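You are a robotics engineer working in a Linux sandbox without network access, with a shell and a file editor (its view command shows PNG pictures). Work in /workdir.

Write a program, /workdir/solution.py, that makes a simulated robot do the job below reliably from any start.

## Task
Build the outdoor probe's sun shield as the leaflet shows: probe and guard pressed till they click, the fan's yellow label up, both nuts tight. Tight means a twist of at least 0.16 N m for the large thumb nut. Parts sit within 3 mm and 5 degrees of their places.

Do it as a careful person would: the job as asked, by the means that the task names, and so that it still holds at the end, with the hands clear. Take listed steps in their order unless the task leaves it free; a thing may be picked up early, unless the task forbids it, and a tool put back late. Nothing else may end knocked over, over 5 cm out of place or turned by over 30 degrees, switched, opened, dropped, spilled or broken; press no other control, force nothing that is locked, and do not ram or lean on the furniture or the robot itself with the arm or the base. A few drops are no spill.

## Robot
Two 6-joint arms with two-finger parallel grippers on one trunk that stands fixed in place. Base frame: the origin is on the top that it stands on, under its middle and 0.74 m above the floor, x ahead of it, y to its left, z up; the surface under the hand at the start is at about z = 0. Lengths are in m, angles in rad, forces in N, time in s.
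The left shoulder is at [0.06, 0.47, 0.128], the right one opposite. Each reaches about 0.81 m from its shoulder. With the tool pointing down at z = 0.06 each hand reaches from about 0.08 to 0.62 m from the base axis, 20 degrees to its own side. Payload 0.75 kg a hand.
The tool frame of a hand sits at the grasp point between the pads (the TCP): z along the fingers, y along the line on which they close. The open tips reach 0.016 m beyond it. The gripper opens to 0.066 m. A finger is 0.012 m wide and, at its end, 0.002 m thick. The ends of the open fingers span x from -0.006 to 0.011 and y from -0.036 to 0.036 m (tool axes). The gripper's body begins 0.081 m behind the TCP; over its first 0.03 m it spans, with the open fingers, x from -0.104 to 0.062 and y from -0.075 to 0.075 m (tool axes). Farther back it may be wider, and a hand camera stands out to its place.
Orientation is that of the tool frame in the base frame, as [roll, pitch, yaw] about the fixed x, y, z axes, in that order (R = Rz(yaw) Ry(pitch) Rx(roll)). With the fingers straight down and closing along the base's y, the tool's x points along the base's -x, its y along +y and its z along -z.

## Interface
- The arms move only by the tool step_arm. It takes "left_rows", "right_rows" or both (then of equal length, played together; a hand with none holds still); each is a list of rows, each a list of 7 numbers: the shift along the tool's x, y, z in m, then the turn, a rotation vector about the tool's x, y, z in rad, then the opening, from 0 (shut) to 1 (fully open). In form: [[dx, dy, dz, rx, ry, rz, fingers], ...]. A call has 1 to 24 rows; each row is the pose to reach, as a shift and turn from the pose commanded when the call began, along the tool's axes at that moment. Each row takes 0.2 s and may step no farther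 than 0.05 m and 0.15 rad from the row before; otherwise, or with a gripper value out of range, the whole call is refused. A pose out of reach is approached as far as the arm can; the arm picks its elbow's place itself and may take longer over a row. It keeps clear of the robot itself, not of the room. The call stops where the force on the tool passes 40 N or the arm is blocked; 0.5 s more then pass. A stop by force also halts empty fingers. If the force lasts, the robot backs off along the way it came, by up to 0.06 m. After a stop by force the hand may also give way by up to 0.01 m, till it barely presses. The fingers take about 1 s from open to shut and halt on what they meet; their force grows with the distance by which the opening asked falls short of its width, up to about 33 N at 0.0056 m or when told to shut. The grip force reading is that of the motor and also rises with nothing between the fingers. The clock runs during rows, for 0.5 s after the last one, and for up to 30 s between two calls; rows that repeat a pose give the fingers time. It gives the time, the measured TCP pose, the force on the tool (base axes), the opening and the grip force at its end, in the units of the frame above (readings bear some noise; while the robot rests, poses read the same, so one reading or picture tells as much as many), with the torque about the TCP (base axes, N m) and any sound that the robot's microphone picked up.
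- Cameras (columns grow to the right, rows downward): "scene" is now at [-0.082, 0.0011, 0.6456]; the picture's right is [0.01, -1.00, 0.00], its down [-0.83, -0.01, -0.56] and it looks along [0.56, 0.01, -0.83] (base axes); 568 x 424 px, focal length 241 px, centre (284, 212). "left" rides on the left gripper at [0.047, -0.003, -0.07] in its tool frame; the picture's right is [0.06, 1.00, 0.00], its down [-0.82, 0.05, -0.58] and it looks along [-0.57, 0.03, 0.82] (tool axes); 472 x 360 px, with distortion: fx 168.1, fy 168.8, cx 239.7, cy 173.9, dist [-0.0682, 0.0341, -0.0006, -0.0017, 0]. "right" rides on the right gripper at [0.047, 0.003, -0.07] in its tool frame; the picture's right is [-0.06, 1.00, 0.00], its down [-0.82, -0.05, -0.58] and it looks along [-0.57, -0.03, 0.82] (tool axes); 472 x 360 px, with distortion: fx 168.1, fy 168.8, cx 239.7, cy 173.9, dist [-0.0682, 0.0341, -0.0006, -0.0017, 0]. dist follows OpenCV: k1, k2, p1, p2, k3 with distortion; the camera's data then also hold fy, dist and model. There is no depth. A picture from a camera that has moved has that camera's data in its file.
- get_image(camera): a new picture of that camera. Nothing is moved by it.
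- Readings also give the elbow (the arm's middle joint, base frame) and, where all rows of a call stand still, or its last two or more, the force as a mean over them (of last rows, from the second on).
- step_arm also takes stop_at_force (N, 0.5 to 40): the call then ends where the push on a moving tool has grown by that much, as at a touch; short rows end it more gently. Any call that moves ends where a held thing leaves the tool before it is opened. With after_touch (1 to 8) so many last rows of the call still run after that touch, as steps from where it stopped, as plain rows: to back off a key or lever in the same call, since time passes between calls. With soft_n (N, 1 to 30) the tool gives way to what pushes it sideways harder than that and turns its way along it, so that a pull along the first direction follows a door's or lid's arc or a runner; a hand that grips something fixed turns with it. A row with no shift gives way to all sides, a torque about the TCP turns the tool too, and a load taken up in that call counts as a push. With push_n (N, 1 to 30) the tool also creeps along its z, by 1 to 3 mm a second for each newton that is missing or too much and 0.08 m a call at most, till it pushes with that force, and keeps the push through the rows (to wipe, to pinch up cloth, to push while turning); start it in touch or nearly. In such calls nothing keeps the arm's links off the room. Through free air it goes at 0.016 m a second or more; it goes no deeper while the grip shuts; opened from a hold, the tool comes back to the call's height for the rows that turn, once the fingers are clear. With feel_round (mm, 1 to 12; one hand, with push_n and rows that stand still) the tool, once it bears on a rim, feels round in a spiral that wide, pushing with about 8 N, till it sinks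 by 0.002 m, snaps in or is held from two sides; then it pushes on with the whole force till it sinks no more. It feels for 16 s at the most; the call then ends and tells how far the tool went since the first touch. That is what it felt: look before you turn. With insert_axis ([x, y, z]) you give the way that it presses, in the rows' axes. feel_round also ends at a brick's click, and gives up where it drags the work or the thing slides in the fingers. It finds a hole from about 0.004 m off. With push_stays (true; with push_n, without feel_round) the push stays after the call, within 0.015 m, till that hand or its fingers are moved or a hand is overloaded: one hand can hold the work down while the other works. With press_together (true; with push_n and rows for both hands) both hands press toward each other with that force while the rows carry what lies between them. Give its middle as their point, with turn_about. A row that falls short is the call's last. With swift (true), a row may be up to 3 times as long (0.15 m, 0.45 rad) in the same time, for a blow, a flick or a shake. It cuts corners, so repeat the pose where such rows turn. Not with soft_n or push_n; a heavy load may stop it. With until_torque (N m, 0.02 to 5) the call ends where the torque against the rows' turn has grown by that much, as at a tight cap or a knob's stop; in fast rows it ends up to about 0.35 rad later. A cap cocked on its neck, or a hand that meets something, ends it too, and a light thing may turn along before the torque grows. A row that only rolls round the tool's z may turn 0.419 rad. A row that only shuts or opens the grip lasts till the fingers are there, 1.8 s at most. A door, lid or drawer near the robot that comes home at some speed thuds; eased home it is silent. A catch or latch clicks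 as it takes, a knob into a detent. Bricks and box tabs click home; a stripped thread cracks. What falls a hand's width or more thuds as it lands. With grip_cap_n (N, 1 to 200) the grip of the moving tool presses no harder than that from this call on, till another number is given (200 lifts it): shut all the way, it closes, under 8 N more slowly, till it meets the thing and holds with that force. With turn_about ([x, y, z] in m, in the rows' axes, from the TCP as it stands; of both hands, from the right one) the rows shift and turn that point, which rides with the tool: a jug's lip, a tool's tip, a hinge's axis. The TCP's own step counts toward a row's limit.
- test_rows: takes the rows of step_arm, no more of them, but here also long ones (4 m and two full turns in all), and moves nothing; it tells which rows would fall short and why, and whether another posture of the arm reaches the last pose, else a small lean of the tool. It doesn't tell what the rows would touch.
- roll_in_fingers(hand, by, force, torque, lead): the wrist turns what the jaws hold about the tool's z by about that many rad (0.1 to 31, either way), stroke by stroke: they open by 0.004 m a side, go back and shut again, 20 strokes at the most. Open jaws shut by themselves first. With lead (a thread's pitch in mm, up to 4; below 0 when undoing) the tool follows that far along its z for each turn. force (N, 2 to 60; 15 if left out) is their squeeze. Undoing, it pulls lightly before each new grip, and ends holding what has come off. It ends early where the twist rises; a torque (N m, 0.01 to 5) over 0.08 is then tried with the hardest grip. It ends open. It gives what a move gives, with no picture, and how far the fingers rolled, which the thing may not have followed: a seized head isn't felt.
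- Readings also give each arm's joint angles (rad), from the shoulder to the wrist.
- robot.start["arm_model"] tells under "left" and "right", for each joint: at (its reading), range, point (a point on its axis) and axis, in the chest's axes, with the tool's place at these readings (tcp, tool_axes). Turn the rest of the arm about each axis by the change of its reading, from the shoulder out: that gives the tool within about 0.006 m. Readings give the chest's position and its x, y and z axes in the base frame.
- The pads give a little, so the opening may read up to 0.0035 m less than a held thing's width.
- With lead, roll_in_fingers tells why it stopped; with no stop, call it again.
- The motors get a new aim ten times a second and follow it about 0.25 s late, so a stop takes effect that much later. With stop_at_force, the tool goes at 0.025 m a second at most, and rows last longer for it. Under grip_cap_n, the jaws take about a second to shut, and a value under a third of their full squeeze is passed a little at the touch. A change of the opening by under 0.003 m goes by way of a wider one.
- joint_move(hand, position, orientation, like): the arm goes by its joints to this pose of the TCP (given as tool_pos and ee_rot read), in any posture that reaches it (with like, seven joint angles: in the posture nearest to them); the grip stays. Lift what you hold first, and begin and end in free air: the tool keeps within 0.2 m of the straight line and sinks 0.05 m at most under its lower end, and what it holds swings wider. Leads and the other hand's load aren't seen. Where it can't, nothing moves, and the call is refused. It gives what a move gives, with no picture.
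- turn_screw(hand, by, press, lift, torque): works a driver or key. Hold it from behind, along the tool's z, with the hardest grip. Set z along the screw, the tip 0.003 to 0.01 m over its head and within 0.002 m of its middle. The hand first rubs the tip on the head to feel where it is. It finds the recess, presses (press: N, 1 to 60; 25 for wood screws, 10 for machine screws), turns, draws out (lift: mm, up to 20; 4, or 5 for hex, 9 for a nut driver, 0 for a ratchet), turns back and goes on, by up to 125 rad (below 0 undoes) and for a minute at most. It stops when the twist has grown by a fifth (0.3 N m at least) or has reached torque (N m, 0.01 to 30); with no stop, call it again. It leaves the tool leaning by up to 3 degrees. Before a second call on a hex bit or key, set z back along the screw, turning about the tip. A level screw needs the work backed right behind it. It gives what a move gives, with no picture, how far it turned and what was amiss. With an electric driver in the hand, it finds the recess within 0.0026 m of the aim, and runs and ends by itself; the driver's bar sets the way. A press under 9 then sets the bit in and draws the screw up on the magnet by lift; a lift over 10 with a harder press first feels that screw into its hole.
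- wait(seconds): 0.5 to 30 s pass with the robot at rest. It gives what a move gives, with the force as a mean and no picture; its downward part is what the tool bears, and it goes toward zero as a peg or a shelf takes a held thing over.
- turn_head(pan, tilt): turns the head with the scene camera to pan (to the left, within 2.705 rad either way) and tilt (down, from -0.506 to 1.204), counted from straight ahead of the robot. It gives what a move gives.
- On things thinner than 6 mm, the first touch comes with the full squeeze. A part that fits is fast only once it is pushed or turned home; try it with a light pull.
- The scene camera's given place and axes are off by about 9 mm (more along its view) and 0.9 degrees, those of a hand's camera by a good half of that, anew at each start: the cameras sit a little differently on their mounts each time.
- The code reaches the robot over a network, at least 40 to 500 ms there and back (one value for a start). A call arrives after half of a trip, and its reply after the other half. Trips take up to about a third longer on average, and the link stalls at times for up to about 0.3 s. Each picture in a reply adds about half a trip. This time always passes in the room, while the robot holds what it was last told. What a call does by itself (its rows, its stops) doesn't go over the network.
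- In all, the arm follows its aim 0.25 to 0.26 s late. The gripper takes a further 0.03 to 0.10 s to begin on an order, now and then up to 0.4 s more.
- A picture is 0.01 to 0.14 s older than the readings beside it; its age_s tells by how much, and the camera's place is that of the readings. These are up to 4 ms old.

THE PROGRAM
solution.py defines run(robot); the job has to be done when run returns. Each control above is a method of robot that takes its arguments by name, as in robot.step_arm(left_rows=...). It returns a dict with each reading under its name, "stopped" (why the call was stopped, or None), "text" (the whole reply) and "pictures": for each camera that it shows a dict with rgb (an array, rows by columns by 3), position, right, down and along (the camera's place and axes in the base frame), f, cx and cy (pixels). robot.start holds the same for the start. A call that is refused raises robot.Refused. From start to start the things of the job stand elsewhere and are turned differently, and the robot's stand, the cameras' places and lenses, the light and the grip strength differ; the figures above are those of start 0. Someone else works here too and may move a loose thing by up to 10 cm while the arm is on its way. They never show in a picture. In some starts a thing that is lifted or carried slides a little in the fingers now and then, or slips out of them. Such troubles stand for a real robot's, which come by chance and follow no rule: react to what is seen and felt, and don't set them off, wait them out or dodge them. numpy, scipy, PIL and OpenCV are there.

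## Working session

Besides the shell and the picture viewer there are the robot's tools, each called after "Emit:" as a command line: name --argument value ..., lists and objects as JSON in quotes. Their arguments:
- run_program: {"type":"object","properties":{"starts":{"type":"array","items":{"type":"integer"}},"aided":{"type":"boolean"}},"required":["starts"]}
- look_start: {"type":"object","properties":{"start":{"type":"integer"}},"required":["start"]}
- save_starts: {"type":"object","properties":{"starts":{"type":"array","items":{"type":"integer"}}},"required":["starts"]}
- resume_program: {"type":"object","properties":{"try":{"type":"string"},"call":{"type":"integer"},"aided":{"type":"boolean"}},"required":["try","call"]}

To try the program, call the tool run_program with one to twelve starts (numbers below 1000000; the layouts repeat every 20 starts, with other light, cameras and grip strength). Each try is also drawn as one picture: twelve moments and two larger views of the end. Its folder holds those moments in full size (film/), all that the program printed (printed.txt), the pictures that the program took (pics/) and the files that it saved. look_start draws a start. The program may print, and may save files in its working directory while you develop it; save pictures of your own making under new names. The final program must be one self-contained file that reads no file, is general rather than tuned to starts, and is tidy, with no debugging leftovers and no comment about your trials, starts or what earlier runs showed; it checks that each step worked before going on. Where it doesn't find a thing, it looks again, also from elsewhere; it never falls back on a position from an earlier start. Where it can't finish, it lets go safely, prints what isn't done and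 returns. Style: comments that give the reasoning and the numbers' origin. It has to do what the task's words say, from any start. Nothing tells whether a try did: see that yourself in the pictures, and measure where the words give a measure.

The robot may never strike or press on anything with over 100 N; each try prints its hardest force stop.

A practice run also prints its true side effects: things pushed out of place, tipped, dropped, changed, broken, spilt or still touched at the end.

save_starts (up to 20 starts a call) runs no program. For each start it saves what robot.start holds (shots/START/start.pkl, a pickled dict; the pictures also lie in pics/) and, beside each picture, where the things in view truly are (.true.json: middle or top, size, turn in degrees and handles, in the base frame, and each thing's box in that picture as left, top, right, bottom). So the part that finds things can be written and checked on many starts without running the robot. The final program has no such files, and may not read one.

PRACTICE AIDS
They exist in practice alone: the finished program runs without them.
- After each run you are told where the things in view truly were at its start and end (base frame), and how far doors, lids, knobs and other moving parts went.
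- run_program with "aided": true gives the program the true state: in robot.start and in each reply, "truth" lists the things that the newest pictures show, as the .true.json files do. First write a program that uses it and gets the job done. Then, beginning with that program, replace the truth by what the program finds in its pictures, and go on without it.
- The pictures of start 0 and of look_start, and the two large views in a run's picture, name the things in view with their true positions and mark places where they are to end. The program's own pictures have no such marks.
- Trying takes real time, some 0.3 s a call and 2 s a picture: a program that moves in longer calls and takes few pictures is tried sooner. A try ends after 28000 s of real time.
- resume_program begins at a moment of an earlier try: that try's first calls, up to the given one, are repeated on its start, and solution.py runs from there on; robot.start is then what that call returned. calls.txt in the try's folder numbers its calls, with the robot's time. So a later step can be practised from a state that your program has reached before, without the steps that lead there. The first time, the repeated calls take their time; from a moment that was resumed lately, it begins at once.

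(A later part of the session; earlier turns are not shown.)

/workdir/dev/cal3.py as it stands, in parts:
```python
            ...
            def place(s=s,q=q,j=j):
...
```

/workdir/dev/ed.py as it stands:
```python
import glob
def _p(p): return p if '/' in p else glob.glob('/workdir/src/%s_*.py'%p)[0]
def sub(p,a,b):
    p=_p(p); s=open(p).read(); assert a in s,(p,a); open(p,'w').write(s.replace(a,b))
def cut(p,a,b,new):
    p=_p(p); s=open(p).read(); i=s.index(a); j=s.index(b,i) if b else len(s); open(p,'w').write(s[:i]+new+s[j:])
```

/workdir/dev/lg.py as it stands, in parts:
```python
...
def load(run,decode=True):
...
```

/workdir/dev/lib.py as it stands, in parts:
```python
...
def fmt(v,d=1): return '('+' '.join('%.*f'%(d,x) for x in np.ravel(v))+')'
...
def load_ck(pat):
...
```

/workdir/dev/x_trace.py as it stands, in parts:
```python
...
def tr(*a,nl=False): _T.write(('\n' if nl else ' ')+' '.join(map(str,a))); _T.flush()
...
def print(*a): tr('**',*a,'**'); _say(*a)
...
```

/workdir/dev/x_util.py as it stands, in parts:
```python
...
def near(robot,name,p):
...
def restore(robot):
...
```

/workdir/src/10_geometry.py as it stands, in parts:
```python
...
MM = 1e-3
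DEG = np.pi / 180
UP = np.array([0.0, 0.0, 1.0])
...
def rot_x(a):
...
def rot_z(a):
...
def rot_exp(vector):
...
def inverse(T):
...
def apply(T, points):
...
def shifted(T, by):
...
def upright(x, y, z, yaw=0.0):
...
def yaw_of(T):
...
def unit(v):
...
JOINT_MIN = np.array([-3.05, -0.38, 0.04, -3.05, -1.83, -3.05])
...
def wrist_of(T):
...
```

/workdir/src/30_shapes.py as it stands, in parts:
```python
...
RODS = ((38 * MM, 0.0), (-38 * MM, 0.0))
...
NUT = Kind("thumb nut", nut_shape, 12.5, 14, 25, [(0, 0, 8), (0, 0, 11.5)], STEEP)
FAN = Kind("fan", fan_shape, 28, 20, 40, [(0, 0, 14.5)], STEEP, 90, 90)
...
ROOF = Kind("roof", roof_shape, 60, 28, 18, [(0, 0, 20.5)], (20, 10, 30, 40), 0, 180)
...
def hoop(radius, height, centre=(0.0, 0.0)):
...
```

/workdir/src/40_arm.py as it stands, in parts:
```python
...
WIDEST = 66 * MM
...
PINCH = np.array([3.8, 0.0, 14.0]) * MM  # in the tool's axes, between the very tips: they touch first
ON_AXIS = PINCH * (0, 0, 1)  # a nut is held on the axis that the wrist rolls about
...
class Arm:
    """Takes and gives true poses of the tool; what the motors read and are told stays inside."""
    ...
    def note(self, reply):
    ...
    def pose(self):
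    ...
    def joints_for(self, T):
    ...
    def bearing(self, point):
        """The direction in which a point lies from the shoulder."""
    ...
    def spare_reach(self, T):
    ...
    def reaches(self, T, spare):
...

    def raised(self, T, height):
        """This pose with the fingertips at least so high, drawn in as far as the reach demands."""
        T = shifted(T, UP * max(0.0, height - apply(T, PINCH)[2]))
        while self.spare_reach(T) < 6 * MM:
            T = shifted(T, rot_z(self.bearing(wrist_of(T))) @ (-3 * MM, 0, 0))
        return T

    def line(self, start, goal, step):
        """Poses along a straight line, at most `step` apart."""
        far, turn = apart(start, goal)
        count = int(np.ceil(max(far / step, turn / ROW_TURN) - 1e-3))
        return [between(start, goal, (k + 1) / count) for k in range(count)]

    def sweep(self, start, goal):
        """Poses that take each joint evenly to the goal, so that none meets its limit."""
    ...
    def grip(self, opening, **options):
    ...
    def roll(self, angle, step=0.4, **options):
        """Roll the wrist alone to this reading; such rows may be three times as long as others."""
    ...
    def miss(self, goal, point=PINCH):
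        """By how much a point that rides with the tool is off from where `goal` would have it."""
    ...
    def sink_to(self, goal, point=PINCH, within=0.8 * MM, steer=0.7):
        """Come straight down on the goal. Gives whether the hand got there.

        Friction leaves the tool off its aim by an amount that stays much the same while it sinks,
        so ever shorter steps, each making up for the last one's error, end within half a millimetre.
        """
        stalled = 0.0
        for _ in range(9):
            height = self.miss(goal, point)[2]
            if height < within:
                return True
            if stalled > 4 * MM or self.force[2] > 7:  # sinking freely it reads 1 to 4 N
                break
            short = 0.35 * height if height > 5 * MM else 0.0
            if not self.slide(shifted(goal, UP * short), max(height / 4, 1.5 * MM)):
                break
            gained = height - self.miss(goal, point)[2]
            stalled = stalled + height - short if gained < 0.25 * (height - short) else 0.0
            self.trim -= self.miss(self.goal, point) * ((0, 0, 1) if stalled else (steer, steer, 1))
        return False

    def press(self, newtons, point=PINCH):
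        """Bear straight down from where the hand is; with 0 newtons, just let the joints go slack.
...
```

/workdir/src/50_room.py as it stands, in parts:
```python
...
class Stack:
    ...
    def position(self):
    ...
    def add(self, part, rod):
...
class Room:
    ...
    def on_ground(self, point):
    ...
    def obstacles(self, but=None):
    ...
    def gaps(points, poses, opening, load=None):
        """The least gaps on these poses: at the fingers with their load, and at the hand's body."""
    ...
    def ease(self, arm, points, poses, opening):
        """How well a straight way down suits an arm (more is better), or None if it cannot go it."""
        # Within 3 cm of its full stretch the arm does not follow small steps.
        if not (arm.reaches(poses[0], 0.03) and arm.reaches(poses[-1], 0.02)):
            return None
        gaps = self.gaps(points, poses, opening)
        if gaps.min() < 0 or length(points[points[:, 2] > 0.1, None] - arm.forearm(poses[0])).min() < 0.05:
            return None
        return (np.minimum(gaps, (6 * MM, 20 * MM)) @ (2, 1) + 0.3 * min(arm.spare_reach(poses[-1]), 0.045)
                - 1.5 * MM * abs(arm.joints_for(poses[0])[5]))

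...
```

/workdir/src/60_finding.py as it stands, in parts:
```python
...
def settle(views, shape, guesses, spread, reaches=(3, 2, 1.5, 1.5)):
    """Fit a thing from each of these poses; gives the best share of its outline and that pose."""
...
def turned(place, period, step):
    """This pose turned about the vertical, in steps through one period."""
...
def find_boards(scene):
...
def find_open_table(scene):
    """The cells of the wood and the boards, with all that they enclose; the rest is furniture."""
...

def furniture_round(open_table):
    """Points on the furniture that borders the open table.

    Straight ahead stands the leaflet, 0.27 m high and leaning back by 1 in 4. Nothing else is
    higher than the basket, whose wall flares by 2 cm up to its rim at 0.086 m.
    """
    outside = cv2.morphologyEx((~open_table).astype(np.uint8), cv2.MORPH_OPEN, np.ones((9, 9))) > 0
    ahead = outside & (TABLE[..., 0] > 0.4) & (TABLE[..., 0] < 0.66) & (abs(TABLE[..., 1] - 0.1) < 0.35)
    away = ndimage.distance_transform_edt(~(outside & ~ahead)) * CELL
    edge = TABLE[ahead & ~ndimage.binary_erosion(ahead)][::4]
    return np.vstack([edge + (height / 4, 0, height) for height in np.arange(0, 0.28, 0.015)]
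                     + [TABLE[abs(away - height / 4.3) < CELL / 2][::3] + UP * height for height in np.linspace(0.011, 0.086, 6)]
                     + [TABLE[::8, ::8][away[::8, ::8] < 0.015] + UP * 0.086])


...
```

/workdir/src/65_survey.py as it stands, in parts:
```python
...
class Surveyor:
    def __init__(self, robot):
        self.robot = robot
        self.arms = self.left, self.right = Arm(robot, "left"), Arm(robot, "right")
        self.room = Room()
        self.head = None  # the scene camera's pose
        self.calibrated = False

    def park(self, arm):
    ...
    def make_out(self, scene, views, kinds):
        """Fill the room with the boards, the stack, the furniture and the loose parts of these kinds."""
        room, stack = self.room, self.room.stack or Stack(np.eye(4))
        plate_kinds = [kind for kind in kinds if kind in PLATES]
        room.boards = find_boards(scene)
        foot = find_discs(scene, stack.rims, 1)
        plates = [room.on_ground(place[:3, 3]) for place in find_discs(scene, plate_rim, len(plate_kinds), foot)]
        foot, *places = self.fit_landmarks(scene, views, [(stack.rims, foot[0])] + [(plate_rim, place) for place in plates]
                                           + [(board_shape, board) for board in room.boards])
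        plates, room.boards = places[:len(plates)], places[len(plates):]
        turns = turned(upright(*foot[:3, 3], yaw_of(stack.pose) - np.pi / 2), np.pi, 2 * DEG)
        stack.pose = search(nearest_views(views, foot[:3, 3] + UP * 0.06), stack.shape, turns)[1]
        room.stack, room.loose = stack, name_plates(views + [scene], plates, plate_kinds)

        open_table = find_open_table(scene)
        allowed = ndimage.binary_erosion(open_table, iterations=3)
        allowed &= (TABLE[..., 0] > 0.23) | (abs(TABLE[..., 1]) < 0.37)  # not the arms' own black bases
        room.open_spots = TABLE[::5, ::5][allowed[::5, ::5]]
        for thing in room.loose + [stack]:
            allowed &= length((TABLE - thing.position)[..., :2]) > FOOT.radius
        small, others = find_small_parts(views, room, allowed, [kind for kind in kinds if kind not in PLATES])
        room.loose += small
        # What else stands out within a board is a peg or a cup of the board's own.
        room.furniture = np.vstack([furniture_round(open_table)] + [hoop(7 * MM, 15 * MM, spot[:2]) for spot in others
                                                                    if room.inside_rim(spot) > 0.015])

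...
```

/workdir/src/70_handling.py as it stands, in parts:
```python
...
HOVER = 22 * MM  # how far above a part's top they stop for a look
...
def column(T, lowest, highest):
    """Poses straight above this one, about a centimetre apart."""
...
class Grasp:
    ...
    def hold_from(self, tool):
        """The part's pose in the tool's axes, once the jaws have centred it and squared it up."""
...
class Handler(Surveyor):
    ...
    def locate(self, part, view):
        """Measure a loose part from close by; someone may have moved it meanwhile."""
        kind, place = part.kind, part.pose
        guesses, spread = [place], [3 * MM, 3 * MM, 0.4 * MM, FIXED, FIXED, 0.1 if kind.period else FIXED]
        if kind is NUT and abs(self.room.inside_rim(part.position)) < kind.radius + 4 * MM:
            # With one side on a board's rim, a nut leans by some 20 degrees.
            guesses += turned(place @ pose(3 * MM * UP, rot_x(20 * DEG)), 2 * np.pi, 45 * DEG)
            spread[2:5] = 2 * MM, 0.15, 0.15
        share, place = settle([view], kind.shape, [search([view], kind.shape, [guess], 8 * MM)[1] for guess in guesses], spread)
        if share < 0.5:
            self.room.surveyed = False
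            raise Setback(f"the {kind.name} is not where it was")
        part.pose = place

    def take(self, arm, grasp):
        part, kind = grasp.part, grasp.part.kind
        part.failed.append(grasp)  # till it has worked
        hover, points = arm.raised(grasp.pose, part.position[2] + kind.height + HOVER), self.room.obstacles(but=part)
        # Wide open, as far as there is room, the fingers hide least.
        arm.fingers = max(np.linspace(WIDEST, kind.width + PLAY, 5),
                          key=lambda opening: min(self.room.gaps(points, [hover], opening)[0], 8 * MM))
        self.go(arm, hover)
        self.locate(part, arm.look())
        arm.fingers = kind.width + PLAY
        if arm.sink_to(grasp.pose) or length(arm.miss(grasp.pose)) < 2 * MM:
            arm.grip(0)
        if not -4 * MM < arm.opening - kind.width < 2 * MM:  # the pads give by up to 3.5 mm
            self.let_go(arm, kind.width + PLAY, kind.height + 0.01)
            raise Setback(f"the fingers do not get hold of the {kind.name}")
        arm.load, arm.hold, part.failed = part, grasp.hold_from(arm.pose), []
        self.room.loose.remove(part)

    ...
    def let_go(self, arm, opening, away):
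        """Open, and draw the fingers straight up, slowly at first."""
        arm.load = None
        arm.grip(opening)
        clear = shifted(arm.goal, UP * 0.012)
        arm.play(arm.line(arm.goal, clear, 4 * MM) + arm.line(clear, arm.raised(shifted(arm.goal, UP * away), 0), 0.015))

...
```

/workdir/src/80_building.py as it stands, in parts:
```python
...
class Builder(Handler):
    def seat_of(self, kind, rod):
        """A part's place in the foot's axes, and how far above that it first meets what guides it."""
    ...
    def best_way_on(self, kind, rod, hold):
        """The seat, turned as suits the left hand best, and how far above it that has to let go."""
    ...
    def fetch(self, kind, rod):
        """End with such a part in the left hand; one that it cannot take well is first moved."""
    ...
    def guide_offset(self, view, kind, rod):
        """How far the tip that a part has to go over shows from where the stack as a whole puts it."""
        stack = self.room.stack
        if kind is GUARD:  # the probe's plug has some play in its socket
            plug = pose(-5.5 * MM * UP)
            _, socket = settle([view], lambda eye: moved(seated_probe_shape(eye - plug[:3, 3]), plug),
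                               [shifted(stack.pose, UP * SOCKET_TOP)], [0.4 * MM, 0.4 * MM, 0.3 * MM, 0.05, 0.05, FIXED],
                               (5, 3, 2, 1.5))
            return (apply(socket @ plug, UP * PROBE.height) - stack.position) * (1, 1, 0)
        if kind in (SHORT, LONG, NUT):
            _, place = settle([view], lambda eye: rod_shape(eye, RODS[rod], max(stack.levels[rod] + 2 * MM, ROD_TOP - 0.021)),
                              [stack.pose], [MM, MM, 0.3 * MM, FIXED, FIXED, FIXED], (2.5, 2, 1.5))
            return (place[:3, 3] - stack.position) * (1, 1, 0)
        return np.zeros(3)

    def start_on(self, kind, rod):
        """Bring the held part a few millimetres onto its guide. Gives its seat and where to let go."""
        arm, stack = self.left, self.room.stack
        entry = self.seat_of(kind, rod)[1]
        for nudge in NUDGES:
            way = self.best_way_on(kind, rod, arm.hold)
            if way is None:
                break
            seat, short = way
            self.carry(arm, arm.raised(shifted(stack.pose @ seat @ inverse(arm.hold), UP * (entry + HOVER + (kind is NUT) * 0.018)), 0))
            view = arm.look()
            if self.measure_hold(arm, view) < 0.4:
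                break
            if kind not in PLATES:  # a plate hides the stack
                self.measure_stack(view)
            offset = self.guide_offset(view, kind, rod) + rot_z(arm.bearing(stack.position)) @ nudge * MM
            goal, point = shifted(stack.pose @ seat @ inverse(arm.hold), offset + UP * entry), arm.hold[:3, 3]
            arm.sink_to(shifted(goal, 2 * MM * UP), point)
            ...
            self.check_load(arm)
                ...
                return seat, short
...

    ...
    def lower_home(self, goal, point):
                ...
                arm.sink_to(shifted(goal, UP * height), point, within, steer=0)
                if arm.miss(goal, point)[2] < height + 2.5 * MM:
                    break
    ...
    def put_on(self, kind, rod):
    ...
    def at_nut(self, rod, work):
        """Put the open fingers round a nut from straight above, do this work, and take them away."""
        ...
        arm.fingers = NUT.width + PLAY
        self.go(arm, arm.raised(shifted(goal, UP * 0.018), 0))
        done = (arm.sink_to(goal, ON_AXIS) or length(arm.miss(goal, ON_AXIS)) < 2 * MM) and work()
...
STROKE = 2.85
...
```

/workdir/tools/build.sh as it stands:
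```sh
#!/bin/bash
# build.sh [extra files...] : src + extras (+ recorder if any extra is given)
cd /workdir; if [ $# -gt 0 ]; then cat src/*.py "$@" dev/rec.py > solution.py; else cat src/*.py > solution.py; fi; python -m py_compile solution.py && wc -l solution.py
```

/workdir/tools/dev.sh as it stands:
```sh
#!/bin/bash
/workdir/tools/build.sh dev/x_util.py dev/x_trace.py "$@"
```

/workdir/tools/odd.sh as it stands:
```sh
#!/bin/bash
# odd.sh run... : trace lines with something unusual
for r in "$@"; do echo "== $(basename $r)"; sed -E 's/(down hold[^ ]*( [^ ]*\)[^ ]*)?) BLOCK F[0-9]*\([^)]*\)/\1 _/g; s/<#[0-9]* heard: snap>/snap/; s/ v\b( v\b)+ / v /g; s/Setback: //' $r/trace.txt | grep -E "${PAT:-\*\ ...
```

```bash
cd /workdir; PAT='run_down|pull_t|^15|^16|^17' W=330 tools/odd.sh runs/026_start112 runs/026_start102 | sed 's/S2.8//g'; python dev/tr.py 026_start117 250 256 | cut -c1-250; python dev/tr.py 026_start103 123 127 | cut -c1-150
```

```text
== 026_start112
15 roof #566 [L40#566 loc100 v o16.8] hold62 v BLOCK F10(0.8 -0.7 3.0) p3 wig-2.2 v p3 wig-0.2 |#587 stk81 sit86 ok TRUE(0.0 0.0 1.0)T0y0
16 thumb nut #590 [L20#590 ** there is no free way for the hand **
16 thumb nut #591 [L20#591 loc91(5 0 4)t22 v(-77.9 -3.6 -4.0) ** the fingers do not get hold of the thumb nut **
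16 thumb nut #598 [L20#598 loc94 v o23.4] hold84 stk85 tip91 v(1.1 -0.8 0.7) v |#615 stk79 sit93 ok TRUE(-0.8 0.0 0.0)T0
    run_down #617 stk77 v r11/2 r12/3 r14/6 r9/3 r11/5 r10/1 <#652 tq> r0/-5S1.3 None TRUE(-0.7 0.0 -6.0)T0
    pull_tight #655 anc2 stk46(3 4 0) v r-9/-3 r5/0 r19/15 r26/17 r28/21 r28/23 r29/22 r34/23 True TRUE(-0.7 0.0 -6.0)T0
17 thumb nut #675 [L20#675 loc90t21 v o23.0] hold84(-1 -0 -4) stk60 tip100 v |#693 stk52 sit85 ok TRUE(0.5 -0.0 0.0)T0
    run_down #695 stk49 v r10/1 r11/1 r9/0 r10/1 r8/5 r6/2 r4/-2 r13/5 None TRUE(17.7 5.0 -5.0)T0
    pull_tight #736 stk31(-6 -1 0) BLOCK F9(0.5 -0.6 7.0) False TRUE(17.7 5.0 -5.0)T0
    run_down #745 stk29(-6 -1 0) BLOCK F7(0.5 -0.1 6.8) False TRUE(17.7 5.0 -5.0)T0
    pull_tight #753 stk30(7 4 -0) BLOCK F10(0.4 0.3 7.0) False TRUE(17.7 5.0 -5.0)T0
    run_down #761 stk35(10 4 -0) BLOCK F9(0.1 -0.3 7.0) False TRUE(17.7 5.0 -5.0)T0
    pull_tight #769 stk30(7 4 -0) BLOCK F9(0.3 0.2 7.1) False TRUE(17.7 5.0 -5.0)T0
    run_down #777 stk33(5 4 -0) BLOCK F7(0.1 -0.4 7.1) False TRUE(17.7 5.0 -5.0)T0
    pull_tight #785 stk32(10 4 -0) BLOCK F5(-0.1 -0.1 7.0) False TRUE(17.7 5.0 -5.0)T0 ** a thumb nut does not come tight ** ** CRASH IndexError('list index out of range') [('run', 1858), ('build', 1750), ('persist', 1743), ('new', 1794), ('_', 1851)] ** ** real 3160 s cpu 93 s **
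== 026_start102
15 roof #478 [L30#478 loc98 v(-0.0 -0.2 -2.9) o16.8] hold77 v BLOCK F8(1.1 -0.0 2.5) p3 wig-2.1 v p3 wig-0.1 |#499 stk92 sit89 ok TRUE(0.0 0.0 1.0)T0y0
16 thumb nut #502 [L20#502 loc97 v o23.8] hold92 stk93 tip77 v BLOCK F6(1.9 0.5 5.5) hold94 stk93 tip64 v |#525 stk89 sit82 ok TRUE(-0.1 -0.0 0.0)T0
    run_down #527 stk87 BLOCK F2(0.2 0.6 3.9) False TRUE(-0.1 -0.0 0.0)T0
    pull_tight #535 stk86 v r-10/2 r6/3 r10/4 r10/3 r11/8 r11/4 r4/1 r3/6 r10/6 r8/3 r2/2 r5/3 r4/4 r3/3 r6/2 r5/3 r4/-1 r11/6 r8/1 r7/0 r8/2 r8/6 r9/6 r5/1 r6/3 False TRUE(-0.1 -0.0 0.0)T0
    run_down #571 stk83 v r8/3 r10/1 r7/2 r9/6 r8/5 r7/4 <#605 stopped in row 9 (left hand): the held thing left the tool; the commanded pose is now the measured one> r0/-2S0.0 None TRUE(-2.0 -0.0 -6.0)T0
    pull_tight #608 anc1 stk60(-2 -1 0) v r-9/-1 r-1/3 r25/18 r26/25 r30/22 True TRUE(-0.8 -0.0 -6.0)T0
17 thumb nut #624 [R30#624 loc90 v o23.8] down hold98 v [L0#641 loc92 v o22.9] hold73 stk86 tip86 v |#660 stk68 sit96 ok TRUE(1.1 0.0 0.0)T0
    run_down #662 stk68 v r7/5 r8/1 r6/6 r12/0 r2/4 r9/5 <#696 tq> r0/-10S1.2 None TRUE(1.0 0.0 -6.0)T0
    pull_tight #699 anc0 stk41(1 1 0) v r-5/2 r4/-2 r26/19 r30/17 r29/19 r32/22 True TRUE(2.9 0.0 -6.0)T0
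    pull_tight #715 stk42 v r-9/-4 r0/-1 r24/27 r28/25 r30/26 True TRUE(-5.2 -0.2 -6.0)T0 stk40 ** sim 1327 s, 733 calls ** ** real 2547 s cpu 72 s **
250 wait [0.5]
251 539 l 21 (335.2 469.0 227.7) h-0 l1 o65.9 F (4 -0 2) Tz-0.03 
252 542 r 17 (210.5 -268.4 120.9) h23 l27 o65.9 F (-0 0 -1) Tz0.04 the right upper arm leant on something, up to 28 N | stops so far: 1 | stopped in row 11 (right hand): the arm was blocked (upper arm on something outside); the commanded pose is now 
253 wait [0.5]
254 544 r 0 (211.4 -269.2 121.8) h23 l27 o65.9 F (2 2 -1) Tz0.05 the right upper arm leant on something, up to 4 N | stops so far: 1
255 545 r 17 (211.6 -268.7 133.9) h23 l26 o65.9 F (1 2 2) Tz-0.04 the right upper arm leant on something, up to 55 N | hardest press of base, trunk or arm so far: 54 N | stops so far: 2 | stopped in row 3 (right hand): the arm was blocked (upper arm 
256 wait [0.5]
123 242 l 4 (327.4 389.8 13.3) h-92 l0 o45.9 F (1 -0 2) Tz-0.02 
124 243 l 4 (328.1 389.5 9.2) h-92 l0 o45.9 F (0 -0 4) Tz0.05 
125 244 l 1 (327.9 389.5 8.9) h-92 l0 o32.5 F (1 -0 4) Tz0.03 
126 249 l 23 (405.6 136.3 176.8) h-13 l1 o0.0 F (8 -4 2) Tz0.01 stopped in row 20 (left hand): the held thing left the tool; the commanded pose is now
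127 wait [0.5]
```

```bash
cd /workdir; cat > /tmp/t.py <<'E'
exec(open('/workdir/dev/lib.py').read())
import json
S=set()
for s in range(20):
    for f in glob.glob('shots/%d/pics/*.true.json'%s):
        j=json.load(open(f))
        for t in (j if isinstance(j,list) else j['things']):
            if t['name'] in ('washing basket',): S.add((s,t['centre'][0],t['centre'][1]))
print(sorted({x[1:] for x in S}),len({x[0] for x in S}))
def dbg(room,arm,goal,op,load):
    pts=room.obstacles(); print('ends',fmt(room.gaps(pts,[arm.goal],op,load)*1e3),fmt(room.gaps(pts,[goal],op,load)*1e3),fmt(apply(goal,PINCH)*1e3))
    for h in (.07,.15,.19,.22):
        up,over=arm.raised(arm.goal,h),arm.raised(goal,h)
        print(h,[fmt(room.gaps(pts,w or [up],op,load)*1e3) for w in (arm.line(arm.goal,up,.015),arm.sweep(up,over),arm.line(over,goal,.015))])
for ck in ('026_start112/ck_*_590_16.pkl','026_start113/ck_*_491_14.pkl','026_start101/ck_*_591_15.pkl'):
    b=load_ck(ck); room=b.room; k,rod=b.todo[0]
    def take(arm,g):
        print(ck,fmt(g.part.position*1e3),(g.turn+yaw_of(g.part.pose))/DEG,g.lean/DEG)
        if k is ROOF:
            room.loose.remove(g.part); arm.goal=g.pose; h=g.hold_from(g.pose); seat,_=b.best_way_on(k,0,h); dbg(room,arm,shifted(room.stack.pose@seat@inverse(h),UP*(b.seat_of(k,0)[1]+HOVER)),.0166,(k,h))
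        else: dbg(room,arm,arm.raised(g.pose,g.part.position[2]+k.height+HOVER),WIDEST,None)
        raise Setback
    b.take=take
    try: b.fetch(k,rod)
    except Setback: pass
E
python /tmp/t.py
```

```text
[] 0
026_start112/ck_*_590_16.pkl (486.8 130.0 0.0) 224.99999999999997 20.0
ends (25.0 25.0) (4.5 5.9) (486.8 130.0 36.0)
0.07 ['(25.0 25.0)', '(-6.0 14.1)', '(3.4 5.9)']
0.15 ['(25.0 25.0)', '(21.9 25.0)', '(1.2 5.9)']
0.19 ['(25.0 25.0)', '(25.0 25.0)', '(0.7 5.9)']
0.22 ['(25.0 25.0)', '(25.0 25.0)', '(-0.8 5.9)']
026_start113/ck_*_491_14.pkl (380.0 -356.0 0.0) 270.0 40.0
ends (25.0 25.0) (6.1 25.0) (380.0 -356.0 60.0)
0.07 ['(25.0 25.0)', '(-2.4 25.0)', '(6.1 25.0)']
0.15 ['(25.0 25.0)', '(25.0 25.0)', '(2.1 25.0)']
0.19 ['(25.0 25.0)', '(25.0 25.0)', '(2.1 25.0)']
0.22 ['(25.0 25.0)', '(25.0 25.0)', '(2.1 25.0)']
026_start101/ck_*_591_15.pkl (159.3 89.6 0.0) 284.770689628916 20.0
ends (25.0 25.0) (-8.6 21.9) (396.3 91.5 176.9)
0.07 ['(25.0 25.0)', '(-13.4 21.9)', '(25.0 25.0)']
0.15 ['(25.0 25.0)', '(-8.8 21.9)', '(25.0 25.0)']
0.19 ['(25.0 25.0)', '(-9.2 25.0)', '(-8.6 21.9)']
0.22 ['(25.0 25.0)', '(-0.0 25.0)', '(-8.7 21.9)']
```

View /workdir/runs/026_start103/film.png

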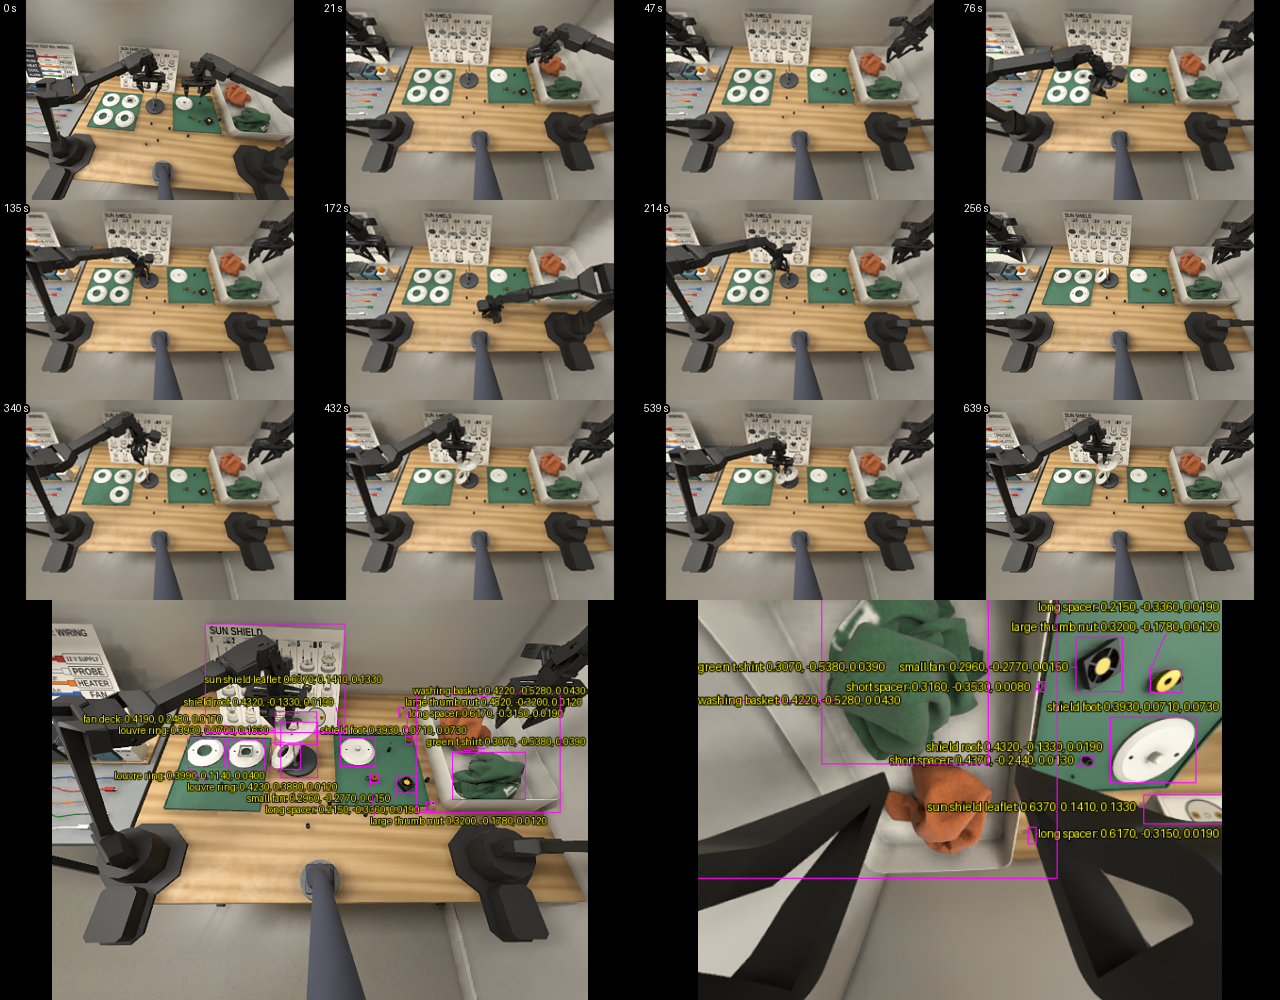

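```bash
cd /workdir; for r in runs/025_* runs/026_*; do echo $(basename $r) n=$(grep -o ' o[0-9.]*\]' $r/trace.txt | wc -l) $(python - <<E
import re
for l in open('$r/trace.txt'):
    for m in re.finditer(r'\] (?:down )?(hold\d+(?:\([^)]*\))?(?:t\d+)?)',l):
        if not re.fullmatch(r'hold\d+',m[1]): print(l[:7].strip()+':'+m[1],end=' ')
E
); done; ls shots/0 shots/0/pics; head -c 300 shots/0/pics/*scene.true.json; python - <<'E'
import sys; sys.path.insert(0,'dev'); import lg
L=[x for x in lg.load('026_start103',False) if x[0]!='note']; print(L[126][2]['text'][-420:])
E
```

```text
025_start101 n=7
025_start102 n=8 5 louvr:hold82(-2 1 0)
025_start103 n=9 2 louvr:hold77(-2 1 -0) 5 louvr:hold85(-1 1 -0)
025_start112 n=12 1 probe:hold100t3 5 louvr:hold81(-2 1 1)
025_start117 n=8
026_start101 n=25 2 louvr:hold75(-2 1 -1) 8 louvr:hold80(-2 -1 0) 10 shor:hold100(-3 -1 2)t13 12 fan:hold49(-1 -0 1) 13 long:hold62t5
026_start102 n=21
026_start103 n=8 2 louvr:hold67(-1 1 -0)
026_start112 n=23 1 probe:hold86(1 -0 -1)t4 5 louvr:hold91(-2 -1 -0) 9 short:hold86(0 -0 -2) 12 fan:hold100(0 -0 2) 17 thum:hold84(-1 -0 -4)
026_start113 n=27 2 louvr:hold89(-2 1 -0) 5 louvr:hold84(-2 1 -0)
026_start117 n=7 2 louvr:hold76(-2 1 -0) 5 louvr:hold71(-1 1 -1)
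shots/0:
pics
start.pkl

shots/0/pics:
000_left.json
000_left.png
000_left.true.json
000_right.json
000_right.png
000_right.true.json
000_scene.json
000_scene.png
000_scene.true.json
{"time_s": 0.0, "things": [{"name": "shield foot", "centre": [0.367, 0.107, 0.073], "size": [0.13, 0.13, 0.146], "yaw": -90.0, "tilt": 0, "foot_top_z": [0.0, 0.146], "box": [228, 172, 270, 221]}, {"name": "louvre ring", "centre": [0.269, 0.362, 0.012], "size": [0.12, 0.117, 0.014], "yaw": 20.0, "til_force: 0.1
right_joint angles: [-0.019, -0.284, 0.0, 1.831, 0.047, 1.587, 0.04]
right_elbow: [0.0328, -0.4689, 0.4331]
left joints allow a turn about the tool's z of: [3.491, -2.443]
chest position: [-0.0001, -0.0, 0.1281]
chest axes: [[1.0, 0.0, 0.0], [0.0, 1.0, 0.0], [0.0, 0.0, 1.0]]
head pan, tilt: [0.0, 1.098]
stopped in row 20 (left hand): the held thing left the tool; the commanded pose is now the measured one
```

```bash
cd /workdir; python dev/tr.py 026_start102 528 534 | cut -c1-150; cat runs/026_*/trace.txt | sed -E 's/(down hold[^ ]*( [^ ]*\)[^ ]*)?) BLOCK F[0-9]*\([^)]*\)/\1 _/g' | grep -v 'run_d\|pull_t\|go home' | grep BLOCK | sed -E 's/\[[LR][^]]*\]//g; s/\|#.*//; s/<#[0-9]* heard: snap>/snap/; s/ v\b( v\b)+ / v /g; s/#[0-9]* //' | cut -c1-200; python - <<'E'
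import json,glob
S=set()
for s in range(20):
    for f in glob.glob('shots/%d/pics/*.true.json'%s):
        for t in json.load(open(f))['things']: S.add(t['name'])
print(S)
import sys; sys.path.insert(0,'dev'); import lg
for r in sorted(glob.glob('runs/024_*')+glob.glob('runs/019_start1?')):
    b=[t['centre'][1] for n,k,o in lg.load('./'+r,False) for t in o.get('truth') or [] if 'basket' in t['name']]; print(r[-2:],b[:1],end=' ')
E
```

```text
528 968 l 8 (355.2 106.7 175.0) h2 l12 o65.8 F (1 -1 3) Tz0.02 
   note look_at_stack None
529 get_image ['left']
530 972 l 14 (369.6 72.2 159.2) h-52 l0 o36.0 F (5 -7 2) Tz0.00 
531 973 l 5 (368.8 72.4 150.0) h-52 l0 o36.0 F (6 -7 2) Tz-0.03 
532 975 l 5 (369.0 72.0 148.9) h-52 l0 o36.0 F (4 -4 2) Tz0.03 
533 976 l 1 (368.9 72.1 148.9) h-52 l0 o36.0 F (4 -5 2) Tz-0.03 
534 978 l 5 (368.0 72.0 169.4) h-52 l0 o36.0 F (-5 6 -2) Tz0.00 
   note _ None
0 probe anc1 anc0 SURVEY#45 18/18 stk87  hold82 stk56 v BLOCK F8(0.4 -0.1 3.7) v p6 snap p9 p0 
4 short spa  hold83 stk82 tip82 v BLOCK F10(0.5 0.0 6.5) p3 wig-5.1 v(-2.2 0.9 1.4) v 
6 short spa  hold87 stk87 tip96 v(-0.5 1.7 -1.0) BLOCK F11(1.7 1.2 5.7) hold87 stk89 tip86 v(-0.0 -0.0 -6.1) v 
7 short spa  down hold86 v  hold100 stk82 tip79 v BLOCK F7(0.6 0.6 7.0) p3 wig-5.6 v(-1.4 0.2 1.4) v 
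8 louvre ri  hold80(-2 -1 0) v(-0.7 -1.0 -0.5) v BLOCK F8(0.6 0.8 7.4) p3 wig-6.2 v 
9 short spa  down hold86 v(-2.0 0.2 -0.1)  hold90 stk87 tip96 v v(0.4 -0.5 -2.7) BLOCK F12(0.9 -1.0 9.8) p3 wig-7.5 v(-1.6 -0.5 2.2) v 
10 short spa  down hold100(-3 -1 2)t13 v(-1.5 1.2 -0.6)  hold86 stk88 tip86 v BLOCK F10(0.4 0.1 7.0) p3 wig-5.6 v(-2.1 0.8 1.4) v 
0 probe anc0 anc0 SURVEY#45 18/18 stk77  hold88 stk62 v BLOCK F9(0.1 -0.2 2.3) v p6 snap p9 p0 
3 short spa  hold87 stk84 tip71 v BLOCK F8(0.4 -0.8 6.2) p3 wig-6.9 v(-1.2 -0.4 -0.6) v 
6 short spa  hold83 stk84 tip61(2 -0 0) v BLOCK F8(1.4 1.0 5.2) hold83 stk83 tip54(3 -0 0) v BLOCK F11(1.9 0.5 5.4) hold83 stk82 tip57(2 -0 0) v BLOCK F7(1.0 0.6 5.0) hold83 stk86 tip79 v 
7 short spa  hold77 stk86 tip82 v BLOCK F10(0.9 0.1 4.6) p3 wig-5.0 v(-1.6 0.8 -0.3) v 
8 louvre ri  hold97 v BLOCK F8(0.7 0.2 4.3) p3 wig-6.3 v 
9 short spa  down hold100 v  hold79 stk77 tip54 v BLOCK F11(2.3 0.2 5.4) hold79 stk75 tip39 v BLOCK F11(0.8 -0.7 6.4) p3 wig-6.5 v 
11 fan deck  hold71 v BLOCK F12(-0.1 -0.2 6.6) p3 wig-6.8 v(-2.1 0.7 -0.2) v 
12 fan  hold82 stk71 v(-0.1 1.3 0.3) v BLOCK F8(0.7 -0.9 1.2) 
13 long spac  hold88 stk87 tip89 v BLOCK F9(0.8 -0.3 5.1) p3 wig-7.6 v(-2.2 0.9 -2.5) v(-1.3 0.5 -0.2) 
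15 roof  hold77 v BLOCK F8(1.1 -0.0 2.5) p3 wig-2.1 v p3 wig-0.1 
16 thumb nut  hold92 stk93 tip77 v BLOCK F6(1.9 0.5 5.5) hold94 stk93 tip64 v 
0 probe anc1 anc1 SURVEY#45 18/18 stk82  hold87 stk66 v BLOCK F8(0.5 -0.1 2.7) v snap p6 p0 
1 probe gua  down hold100 v(1.4 -0.3 -0.0)  hold100 stk72 tip94t2 v BLOCK F8(3.8 -0.5 5.6) hold100 stk67 tip89t2 v snap p6 p0 
0 probe anc0 anc0 SURVEY#45 18/18 stk85  hold88 stk52 v BLOCK F7(0.3 -0.9 4.3) hold87t5 stk49 v BLOCK F8(1.4 0.1 4.2) BLOCK F8(-0.0 0.1 1.7) p6 snap p9 p0 
1 probe gua  hold86(1 -0 -1)t4 stk70 tip42 v BLOCK F9(3.5 0.0 4.3) hold90 stk72 tip72 v snap p6 p0 
3 short spa  hold83 stk80 tip79 v BLOCK F7(-0.2 0.2 7.4) p3 wig-3.8 v 
5 louvre ri SURVEY#221 13/13 stk85  hold91(-2 -1 -0) v BLOCK F8(0.3 -0.1 6.9) p3 wig-5.3 v(-1.5 0.7 1.6) v 
6 short spa  hold80 stk76 tip93 v BLOCK F9(0.0 0.5 4.3) p3 wig-3.7 v(-1.5 0.1 0.6) v(-1.0 0.7 -0.1) 
12 fan  down hold100(0 -0 2) BLOCK F6(1.9 0.2 0.6)  hold61 stk64 v 
14 long spac  down hold87 _  hold90 stk80 tip64 v BLOCK F9(0.2 -0.4 6.1) p3 wig-6.3 v(-1.6 -0.4 -0.2) v 
15 roof  hold62 v BLOCK F10(0.8 -0.7 3.0) p3 wig-2.2 v p3 wig-0.2 
0 probe anc1 anc0 SURVEY#45 18/18 stk79  hold88 stk70 v BLOCK F7(0.5 0.1 3.0) v p6 snap p9 p0 
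2 louvre ri  hold89(-2 1 -0) v(-1.0 -0.2 -5.1) v BLOCK F9(1.2 -0.1 4.8) p3 wig-7.8 v(-0.6 0.8 -3.1) v 
7 short spa  down hold90 v  hold82 stk86 tip71 v BLOCK F12(0.2 0.1 6.2) p3 wig-4.5 v(-1.4 -0.4 1.7) v 
10 short spa  down hold90 v  hold86 stk88 tip68 v BLOCK F8(0.5 -0.2 4.9) hold86 stk88 tip79 v BLOCK F10(0.6 0.4 7.2) p3 wig-5.8 v(-1.7 0.2 1.4) v 
11 fan deck  hold72 v(-0.9 0.2 -5.4) v BLOCK F10(0.6 -0.5 5.2) p3 wig-7.5 v 
14 long spac  down hold88 v  hold87 stk95 tip96 v BLOCK F10(1.2 0.1 7.0) p3 wig-5.9 v 
15 roof  down hold91 v  hold94 v BLOCK F8(0.5 0.1 2.0) p3 wig-2.0 
2 louvre ri  hold76(-2 1 -0) v BLOCK F10(0.7 0.7 6.7) p3 wig-6.1 v 
{'small fan', 'long probe', 'sintered probe guard', 'louvre ring', 'large thumb nut', 'long spacer', 'fan deck', 'shield roof', 'shield foot', 'short spacer'}
10 [] 11 [] 12 [] 13 [] 14 [] 15 [-0.478] 16 [] 17 [] 18 [] 19 [] 00 [] 01 [-0.478] 02 [] 03 [] 04 [] 05 [] 06 [-0.478] 07 [] 08 [-0.478] 09 [-0.478] 
```

```bash
cd /workdir; python - <<'E'
exec(open('dev/ed.py').read())
cut('40','    def raised','    def line','''    def raised(self, T, height=0.0):
        """This pose with the fingertips at least so high, drawn in or out as far as the arm needs."""
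        T = shifted(T, UP * max(0.0, height - apply(T, PINCH)[2]))
        outward = rot_z(self.bearing(wrist_of(T))) @ (3 * MM, 0, 0)
        for _ in range(100):
            T = shifted(T, outward * (int(self.joints_for(T)[1] < JOINT_MIN[1]) - int(self.spare_reach(T) < 6 * MM)))
            if self.reaches(T, 6 * MM):
                break
        return T

''')
sub('40','''            if stalled > 4 * MM or self.force[2] > 7:  # sinking freely it reads 1 to 4 N
''','''            # Sinking freely the force reads 1 to 4 N, and friction alone may stall the arm for some millimetres.
            if self.force[2] > 7 or stalled > (4 if self.force[2] > 4.5 else 8) * MM:
''')
sub('50','''        gaps = self.gaps(points, poses, opening)
        if gaps.min() < 0 or''','''        gaps = self.gaps(points, poses + [shifted(poses[-1], UP * rise) for rise in np.arange(0.02, 0.13, 0.02)], opening)
        if gaps.min() < 0 or''')
sub('70',"self.room.gaps(points, [hover], opening)[0]","self.room.gaps(points, column(hover, 0, 0.13), opening)[0]")
sub('70',"UP * away), 0)","UP * away))")
sub('70',"guesses += turned(place @ pose(3 * MM * UP, rot_x(20 * DEG)), 2 * np.pi, 45 * DEG)",
 "level = upright(*self.room.on_ground(part.position)[:3, 3], yaw_of(place))\n            guesses += [level @ pose(3 * MM * UP, rot_exp(20 * DEG * axis)) for axis in unit(hoop(3 * MM, 0))]")
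sub('80',"(kind is NUT) * 0.018)), 0))","(kind is NUT) * 0.018))))")
sub('80',"UP * 0.018), 0))","UP * 0.018)))")
sub('80','''            _, place = settle([view], lambda eye: rod_shape''','''            share, place = settle([view], lambda eye: rod_shape''')
sub('80',"return (place[:3, 3] - stack.position) * (1, 1, 0)","return (place[:3, 3] - stack.position) * (1, 1, 0) * (share > 0.65)")
sub('80',"if arm.miss(goal, point)[2] < height + 2.5 * MM:","if arm.miss(goal, point)[2] < height + (6 if arm.load.kind is FAN else 2.5) * MM:")
sub('65','''        open_table = find_open_table(scene)
        allowed = ndimage.binary_erosion(open_table, iterations=3)''','''        if self.open_table is None:  # later the stack hides too much of it
            self.open_table = find_open_table(scene)
        allowed = ndimage.binary_erosion(self.open_table, iterations=3)''')
sub('65',"furniture_round(open_table)","furniture_round(self.open_table)")
sub('65',"        self.calibrated = False\n","        self.open_table = None\n        self.calibrated = False\n")
sub('65',"room.boards = find_boards(scene)","room.boards = room.boards or find_boards(scene)")
E
cat > dev/x_nut2.py <<'E'

def run(robot):
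    global JOB
    JOB,_=restore(robot); b=JOB; a=b.left; stack=b.room.stack
    stack.fitted[-1].pose[2,3]-=.006
    def st(t,rod):
        robot.get_image(camera='left'); c=apply(stack.pose,(*RODS[rod],.14)); n,f=near(robot,'large thumb nut',c),near(robot,'shield foot',c)
        tr(t,'o%.1f g%.1f Fz%.0f'%(a.opening*1e3,a.reply['left_grip_force'],a.force[2]),'nut',n['yaw'],n['centre'][2],'foot',f['yaw'],'\n')
    def test():
        st('start',0)
        for cap in (3,5,8,12):
            a.grip(.033,rest=2); a.roll(-1); a.grip(0,grip_cap_n=cap); a.roll(-.3); st('cap%d'%cap,0)
        for n in (0,8):
            a.grip(.033,rest=2,grip_cap_n=200); a.roll(-1); a.roll(-.8,.05); a.grip(0); a.press(n,ON_AXIS)
            for k in range(7):
                a.roll(a.told[5]+.035,.035)
                if a.reply['left_ft_torque'][2]>.38: break
            st('press%d'%n,0); a.press(0)
    b.at_nut(0,test); b.fetch(NUT,1); b.put_on(NUT,1)
    def test2():
        st('start',1)
        for k in range(8):
            a.grip(.033,rest=2); a.roll(-STROKE); a.grip(0,grip_cap_n=(3,3,2,2,5,5,4,4)[k]); a.roll(STROKE); st('stroke',1)
    b.at_nut(1,test2)
E
tools/dev.sh dev/x_nut2.py; ls runs/026_start102/ck*_17.pkl
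```

```text
1914 solution.py
runs/026_start102/ck_1125.6_0.3641_624_17.pkl
```

Emit:
resume_program --try "026_start102" --call 624 --aided true

```text
start 102: the program ran to its end; ended at 1304 s after 124 calls; force stops 0; side effects: sh nut1 is still touched; picture: runs/027_start102/film.png
truly, at the start (base frame, m): shield foot middle [0.369, 0.101, 0.073], turned -90.0 degrees; louvre ring middle [0.286, 0.422, 0.012], turned -95.0 degrees; short spacer middle [0.652, -0.189, 0.008], turned -149.0 degrees; short spacer middle [0.219, 0.131, 0.008], turned -137.0 degrees; louvre ring middle [0.261, 0.274, 0.012], turned -171.0 degrees; short spacer middle [0.134, -0.235, 0.008], turned 150.0 degrees; short spacer middle [0.436, -0.245, 0.013], turned 24.0 degrees; louvre ring middle [0.426, 0.41, 0.012], turned -95.0 degrees; short spacer middle [0.197, 0.027, 0.008], turned -54.0 degrees; short spacer middle [0.252, 0.069, 0.008], turned 150.0 degrees; fan deck middle [0.413, 0.27, 0.017], turned -95.0 degrees; small fan middle [0.108, -0.167, 0.01], turned 88.0 degrees; shield roof middle [0.432, -0.083, 0.019], turned -90.0 degrees; long spacer middle [0.326, -0.078, 0.024], turned -10.0 degrees; long spacer middle [0.293, -0.169, 0.024], turned -150.0 degrees; long probe middle [0.498, 0.135, 0.022], turned 146.0 degrees
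truly, at the end (base frame, m): shield foot middle [0.364, 0.094, 0.073], turned -84.0 degrees; louvre ring middle [0.364, 0.094, 0.032], turned -84.0 degrees; louvre ring middle [0.364, 0.094, 0.05], turned 96.0 degrees; louvre ring middle [0.364, 0.094, 0.069], turned -84.0 degrees; fan deck middle [0.364, 0.094, 0.092], turned -83.0 degrees; shield roof middle [0.364, 0.095, 0.135], turned -84.0 degrees; large thumb nut middle [0.368, 0.057, 0.141], turned 136.0 degrees; large thumb nut middle [0.364, 0.132, 0.167], turned -172.0 degrees; green t-shirt middle [0.307, -0.488, 0.039], its own corners (two of the hem, then the upper outer ends) [[0.388, -0.492, 0.006], [0.312, -0.511, 0.005], [0.291, -0.39, 0.005], [0.368, -0.561, 0.007]], the middle of its top edge [0.215, -0.435, 0.006], 17% lying open; washing basket middle [0.422, -0.478, 0.043], turned -90.0 degrees; orange t-shirt middle [0.514, -0.459, 0.039], its own corners (two of the hem, then the upper outer ends) [[0.49, -0.399, 0.005], [0.537, -0.45, 0.005], [0.504, -0.566, 0.005], [0.476, -0.483, 0.005]], the middle of its top edge [0.493, -0.475, 0.081], 17% lying open; green parts board middle [0.349, 0.346, 0.005], turned -95.0 degrees; sun shield leaflet middle [0.637, 0.124, 0.133], turned -89.0 degrees; green parts board middle [0.367, -0.148, 0.008], turned -90.0 degrees
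restored 026_start102/ck_1125.6_0.3641_624_17.pkl 1125.6 0.364
CRASH Setback('the thumb nut does not go on') [('run', 1884), ('put_on', 1634), ('start_on', 1602)]
real 543 s cpu 12 s
```

```bash
cd /workdir; cut -c1-220 runs/027*/trace.txt
```

```text
 ** restored 026_start102/ck_1125.6_0.3641_624_17.pkl 1125.6 0.364 **
    test #0 stk83 v start o36.0 g0.1 Fz1 nut 146.0 0.141 foot -91.0 
 r-6/-1 r0/0 cap3 o23.8 g1.9 Fz-1 nut 146.0 0.141 foot -91.0 
 r-10/0 r5/3 cap5 o23.5 g3.3 Fz-0 nut 143.0 0.141 foot -90.0 
 r-7/-2 r11/4 cap8 o23.5 g7.2 Fz0 nut 144.0 0.141 foot -87.0 
 r-7/1 r7/6 cap12 o21.5 g12.0 Fz2 nut 147.0 0.141 foot -84.0 
 r-9/-4 r6/2 p0 r11/5 r30/23 r35/32 r37/27 r36/32 r45/32 r46/37 press0 o22.6 g25.9 Fz6 nut 138.0 0.141 foot -84.0 
 p0 r-9/0 r3/4 p8 r12/9 r15/6 r16/21 r27/24 r38/28 r44/31 r44/40 press8 o22.3 g26.2 Fz15 nut 136.0 0.141 foot -84.0 
 p0 None TRUE(5.2 1.0 0.0)T0 [R30#58 loc93 v o23.8] down hold98 BLOCK F7(1.0 0.1 0.5) [L0#75 loc94 v o23.8] hold83 stk74(-4 -5 0) tip45 v BLOCK F11(0.8 -0.1 5.1) hold81 stk68 tip28 v BLOCK F10(0.5 0.1 5.2) hold83 stk56 t
```

```bash
cd /workdir; cat > dev/nut.py <<'E'
exec(open('/workdir/dev/lib.py').read())
L=lg.load(sys.argv[1],False); a,b=int(sys.argv[2]),int(sys.argv[3])
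class R: start=L[0][2]
x=Arm(R,'left'); n=0; p0=None
for name,kw,o in L[1:]:
    if name=='note':
        if kw['tag']=='cal' and kw['side']=='left': x.errors.value=kw['errors'].copy()
        continue
    n+=1
    if 'left_tool_pos' in o: x.note(o)
    if a<=n<=b and 'left_rows' in kw:
        p=apply(x.pose,ON_AXIS)*1e3
        if p0 is None: p0=p*(1,1,0)
        if x.opening<.028: print(('\n' if x.joints[5]<0 else '')+'q%.1f'%x.joints[5],fmt(p-p0),'o%.1f g%.0f'%(x.opening*1e3,o['left_grip_force']),fmt(x.force,0),'x',fmt(x.pose[:2,0]) if n<a+4 else '',end=' | ')
E
python dev/nut.py 026_start112 700 733; echo; python dev/nut.py 026_start112 622 652;  python dev/nut.py 026_start102 667 696
```

```text
q-2.8 (-0.8 -0.5 142.1) o24.2 g15 (4 -3 2) x  | q2.8 (-1.1 -1.0 141.7) o24.2 g14 (3 -4 -0) x  | 
q-2.8 (-1.3 -0.2 141.9) o24.2 g14 (0 0 -0) x  | q2.8 (-7.4 -3.0 141.6) o23.4 g13 (-2 1 2) x  | 
q-2.8 (-5.9 -2.6 141.8) o24.2 g15 (-1 -1 -1) x  | q2.8 (-7.6 -4.4 141.2) o24.2 g15 (-2 0 0) x  | 
q-2.8 (-6.4 -3.5 141.6) o23.8 g14 (-1 -1 1) x  | q2.8 (-6.7 -4.4 141.7) o23.4 g13 (0 -4 0) x  | 
q-2.9 (-6.6 -3.0 142.1) o23.8 g12 (-4 3 -0) x  | q2.8 (-7.9 -5.4 141.6) o23.4 g11 (-0 -3 -0) x  | 
q-2.8 (-7.1 -3.5 142.4) o24.2 g15 (-4 3 -1) x  | q2.8 (-10.0 -7.2 142.0) o23.4 g11 (-3 -2 -4) x  | 
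q-2.8 (-5.8 -3.3 142.7) o24.2 g15 (-1 -1 0) x  | q2.8 (-10.8 -8.7 143.6) o23.4 g12 (-3 -1 -4) x  | 
q-2.8 (1.6 -3.3 148.8) o21.1 g1 (5 -5 4) x  | q2.8 (-14.1 -10.1 146.4) o20.3 g0 (-5 -1 2) x  | 

q-2.8 (-1.0 0.8 141.3) o24.2 g14 (-1 0 1) x  | q2.8 (-0.4 1.5 140.6) o24.2 g14 (-1 2 4) x  | 
q-2.8 (0.2 1.6 140.2) o23.8 g14 (-1 1 1) x  | q2.8 (0.2 1.6 139.5) o23.8 g14 (-2 2 -0) x  | 
q-2.9 (0.6 1.7 139.4) o23.4 g9 (1 0 1) x  | q2.8 (0.5 1.6 138.9) o23.4 g10 (2 -1 -0) x  | 
q-2.8 (0.8 1.3 139.0) o23.4 g10 (2 -1 1) x  | q2.8 (0.8 1.7 138.5) o23.4 g10 (2 -1 -0) x  | 
q-2.8 (-0.0 2.1 138.5) o23.4 g10 (-1 1 -0) x  | q2.8 (0.2 2.6 138.0) o23.4 g10 (-2 2 -0) x  | 
q-2.8 (0.8 2.2 138.4) o23.4 g10 (1 -0 0) x  | q2.8 (1.0 2.8 137.8) o23.4 g10 (-0 1 1) x  | 
q-2.8 (1.0 2.3 137.9) o23.4 g10 (-0 1 0) x  | q1.3 (2.7 6.3 137.5) o23.4 g12 (-0 1 3) x  | 
q-2.8 (0.1 1.1 140.9) o24.1 g12 (-1 1 0) x  | q2.8 (0.6 2.0 140.4) o24.4 g13 (-2 3 1) x  | 
q-2.8 (1.2 1.2 140.4) o24.4 g12 (-1 1 0) x  | q2.8 (1.4 1.6 139.7) o24.4 g12 (-1 1 0) x  | 
q-2.8 (1.3 1.4 139.6) o24.1 g12 (-0 0 1) x  | q2.8 (1.4 1.6 139.2) o24.1 g13 (-2 1 0) x  | 
q-2.8 (1.5 1.2 139.3) o24.1 g13 (-0 -0 1) x  | q2.8 (1.7 1.7 138.6) o24.1 g12 (0 1 1) x  | 
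q-2.8 (1.0 2.3 138.8) o24.1 g12 (-1 1 -0) x  | q2.8 (1.0 2.1 138.5) o24.1 g12 (-1 -0 1) x  | 
q-2.9 (1.4 2.0 138.7) o23.8 g12 (0 0 0) x  | q2.8 (1.2 2.0 138.2) o23.8 g13 (-2 2 -1) x  | 
q-2.8 (1.8 1.6 138.7) o23.5 g10 (1 -0 0) x  | q1.2 (3.1 6.1 138.1) o23.5 g9 (-2 3 6) x  | 
```

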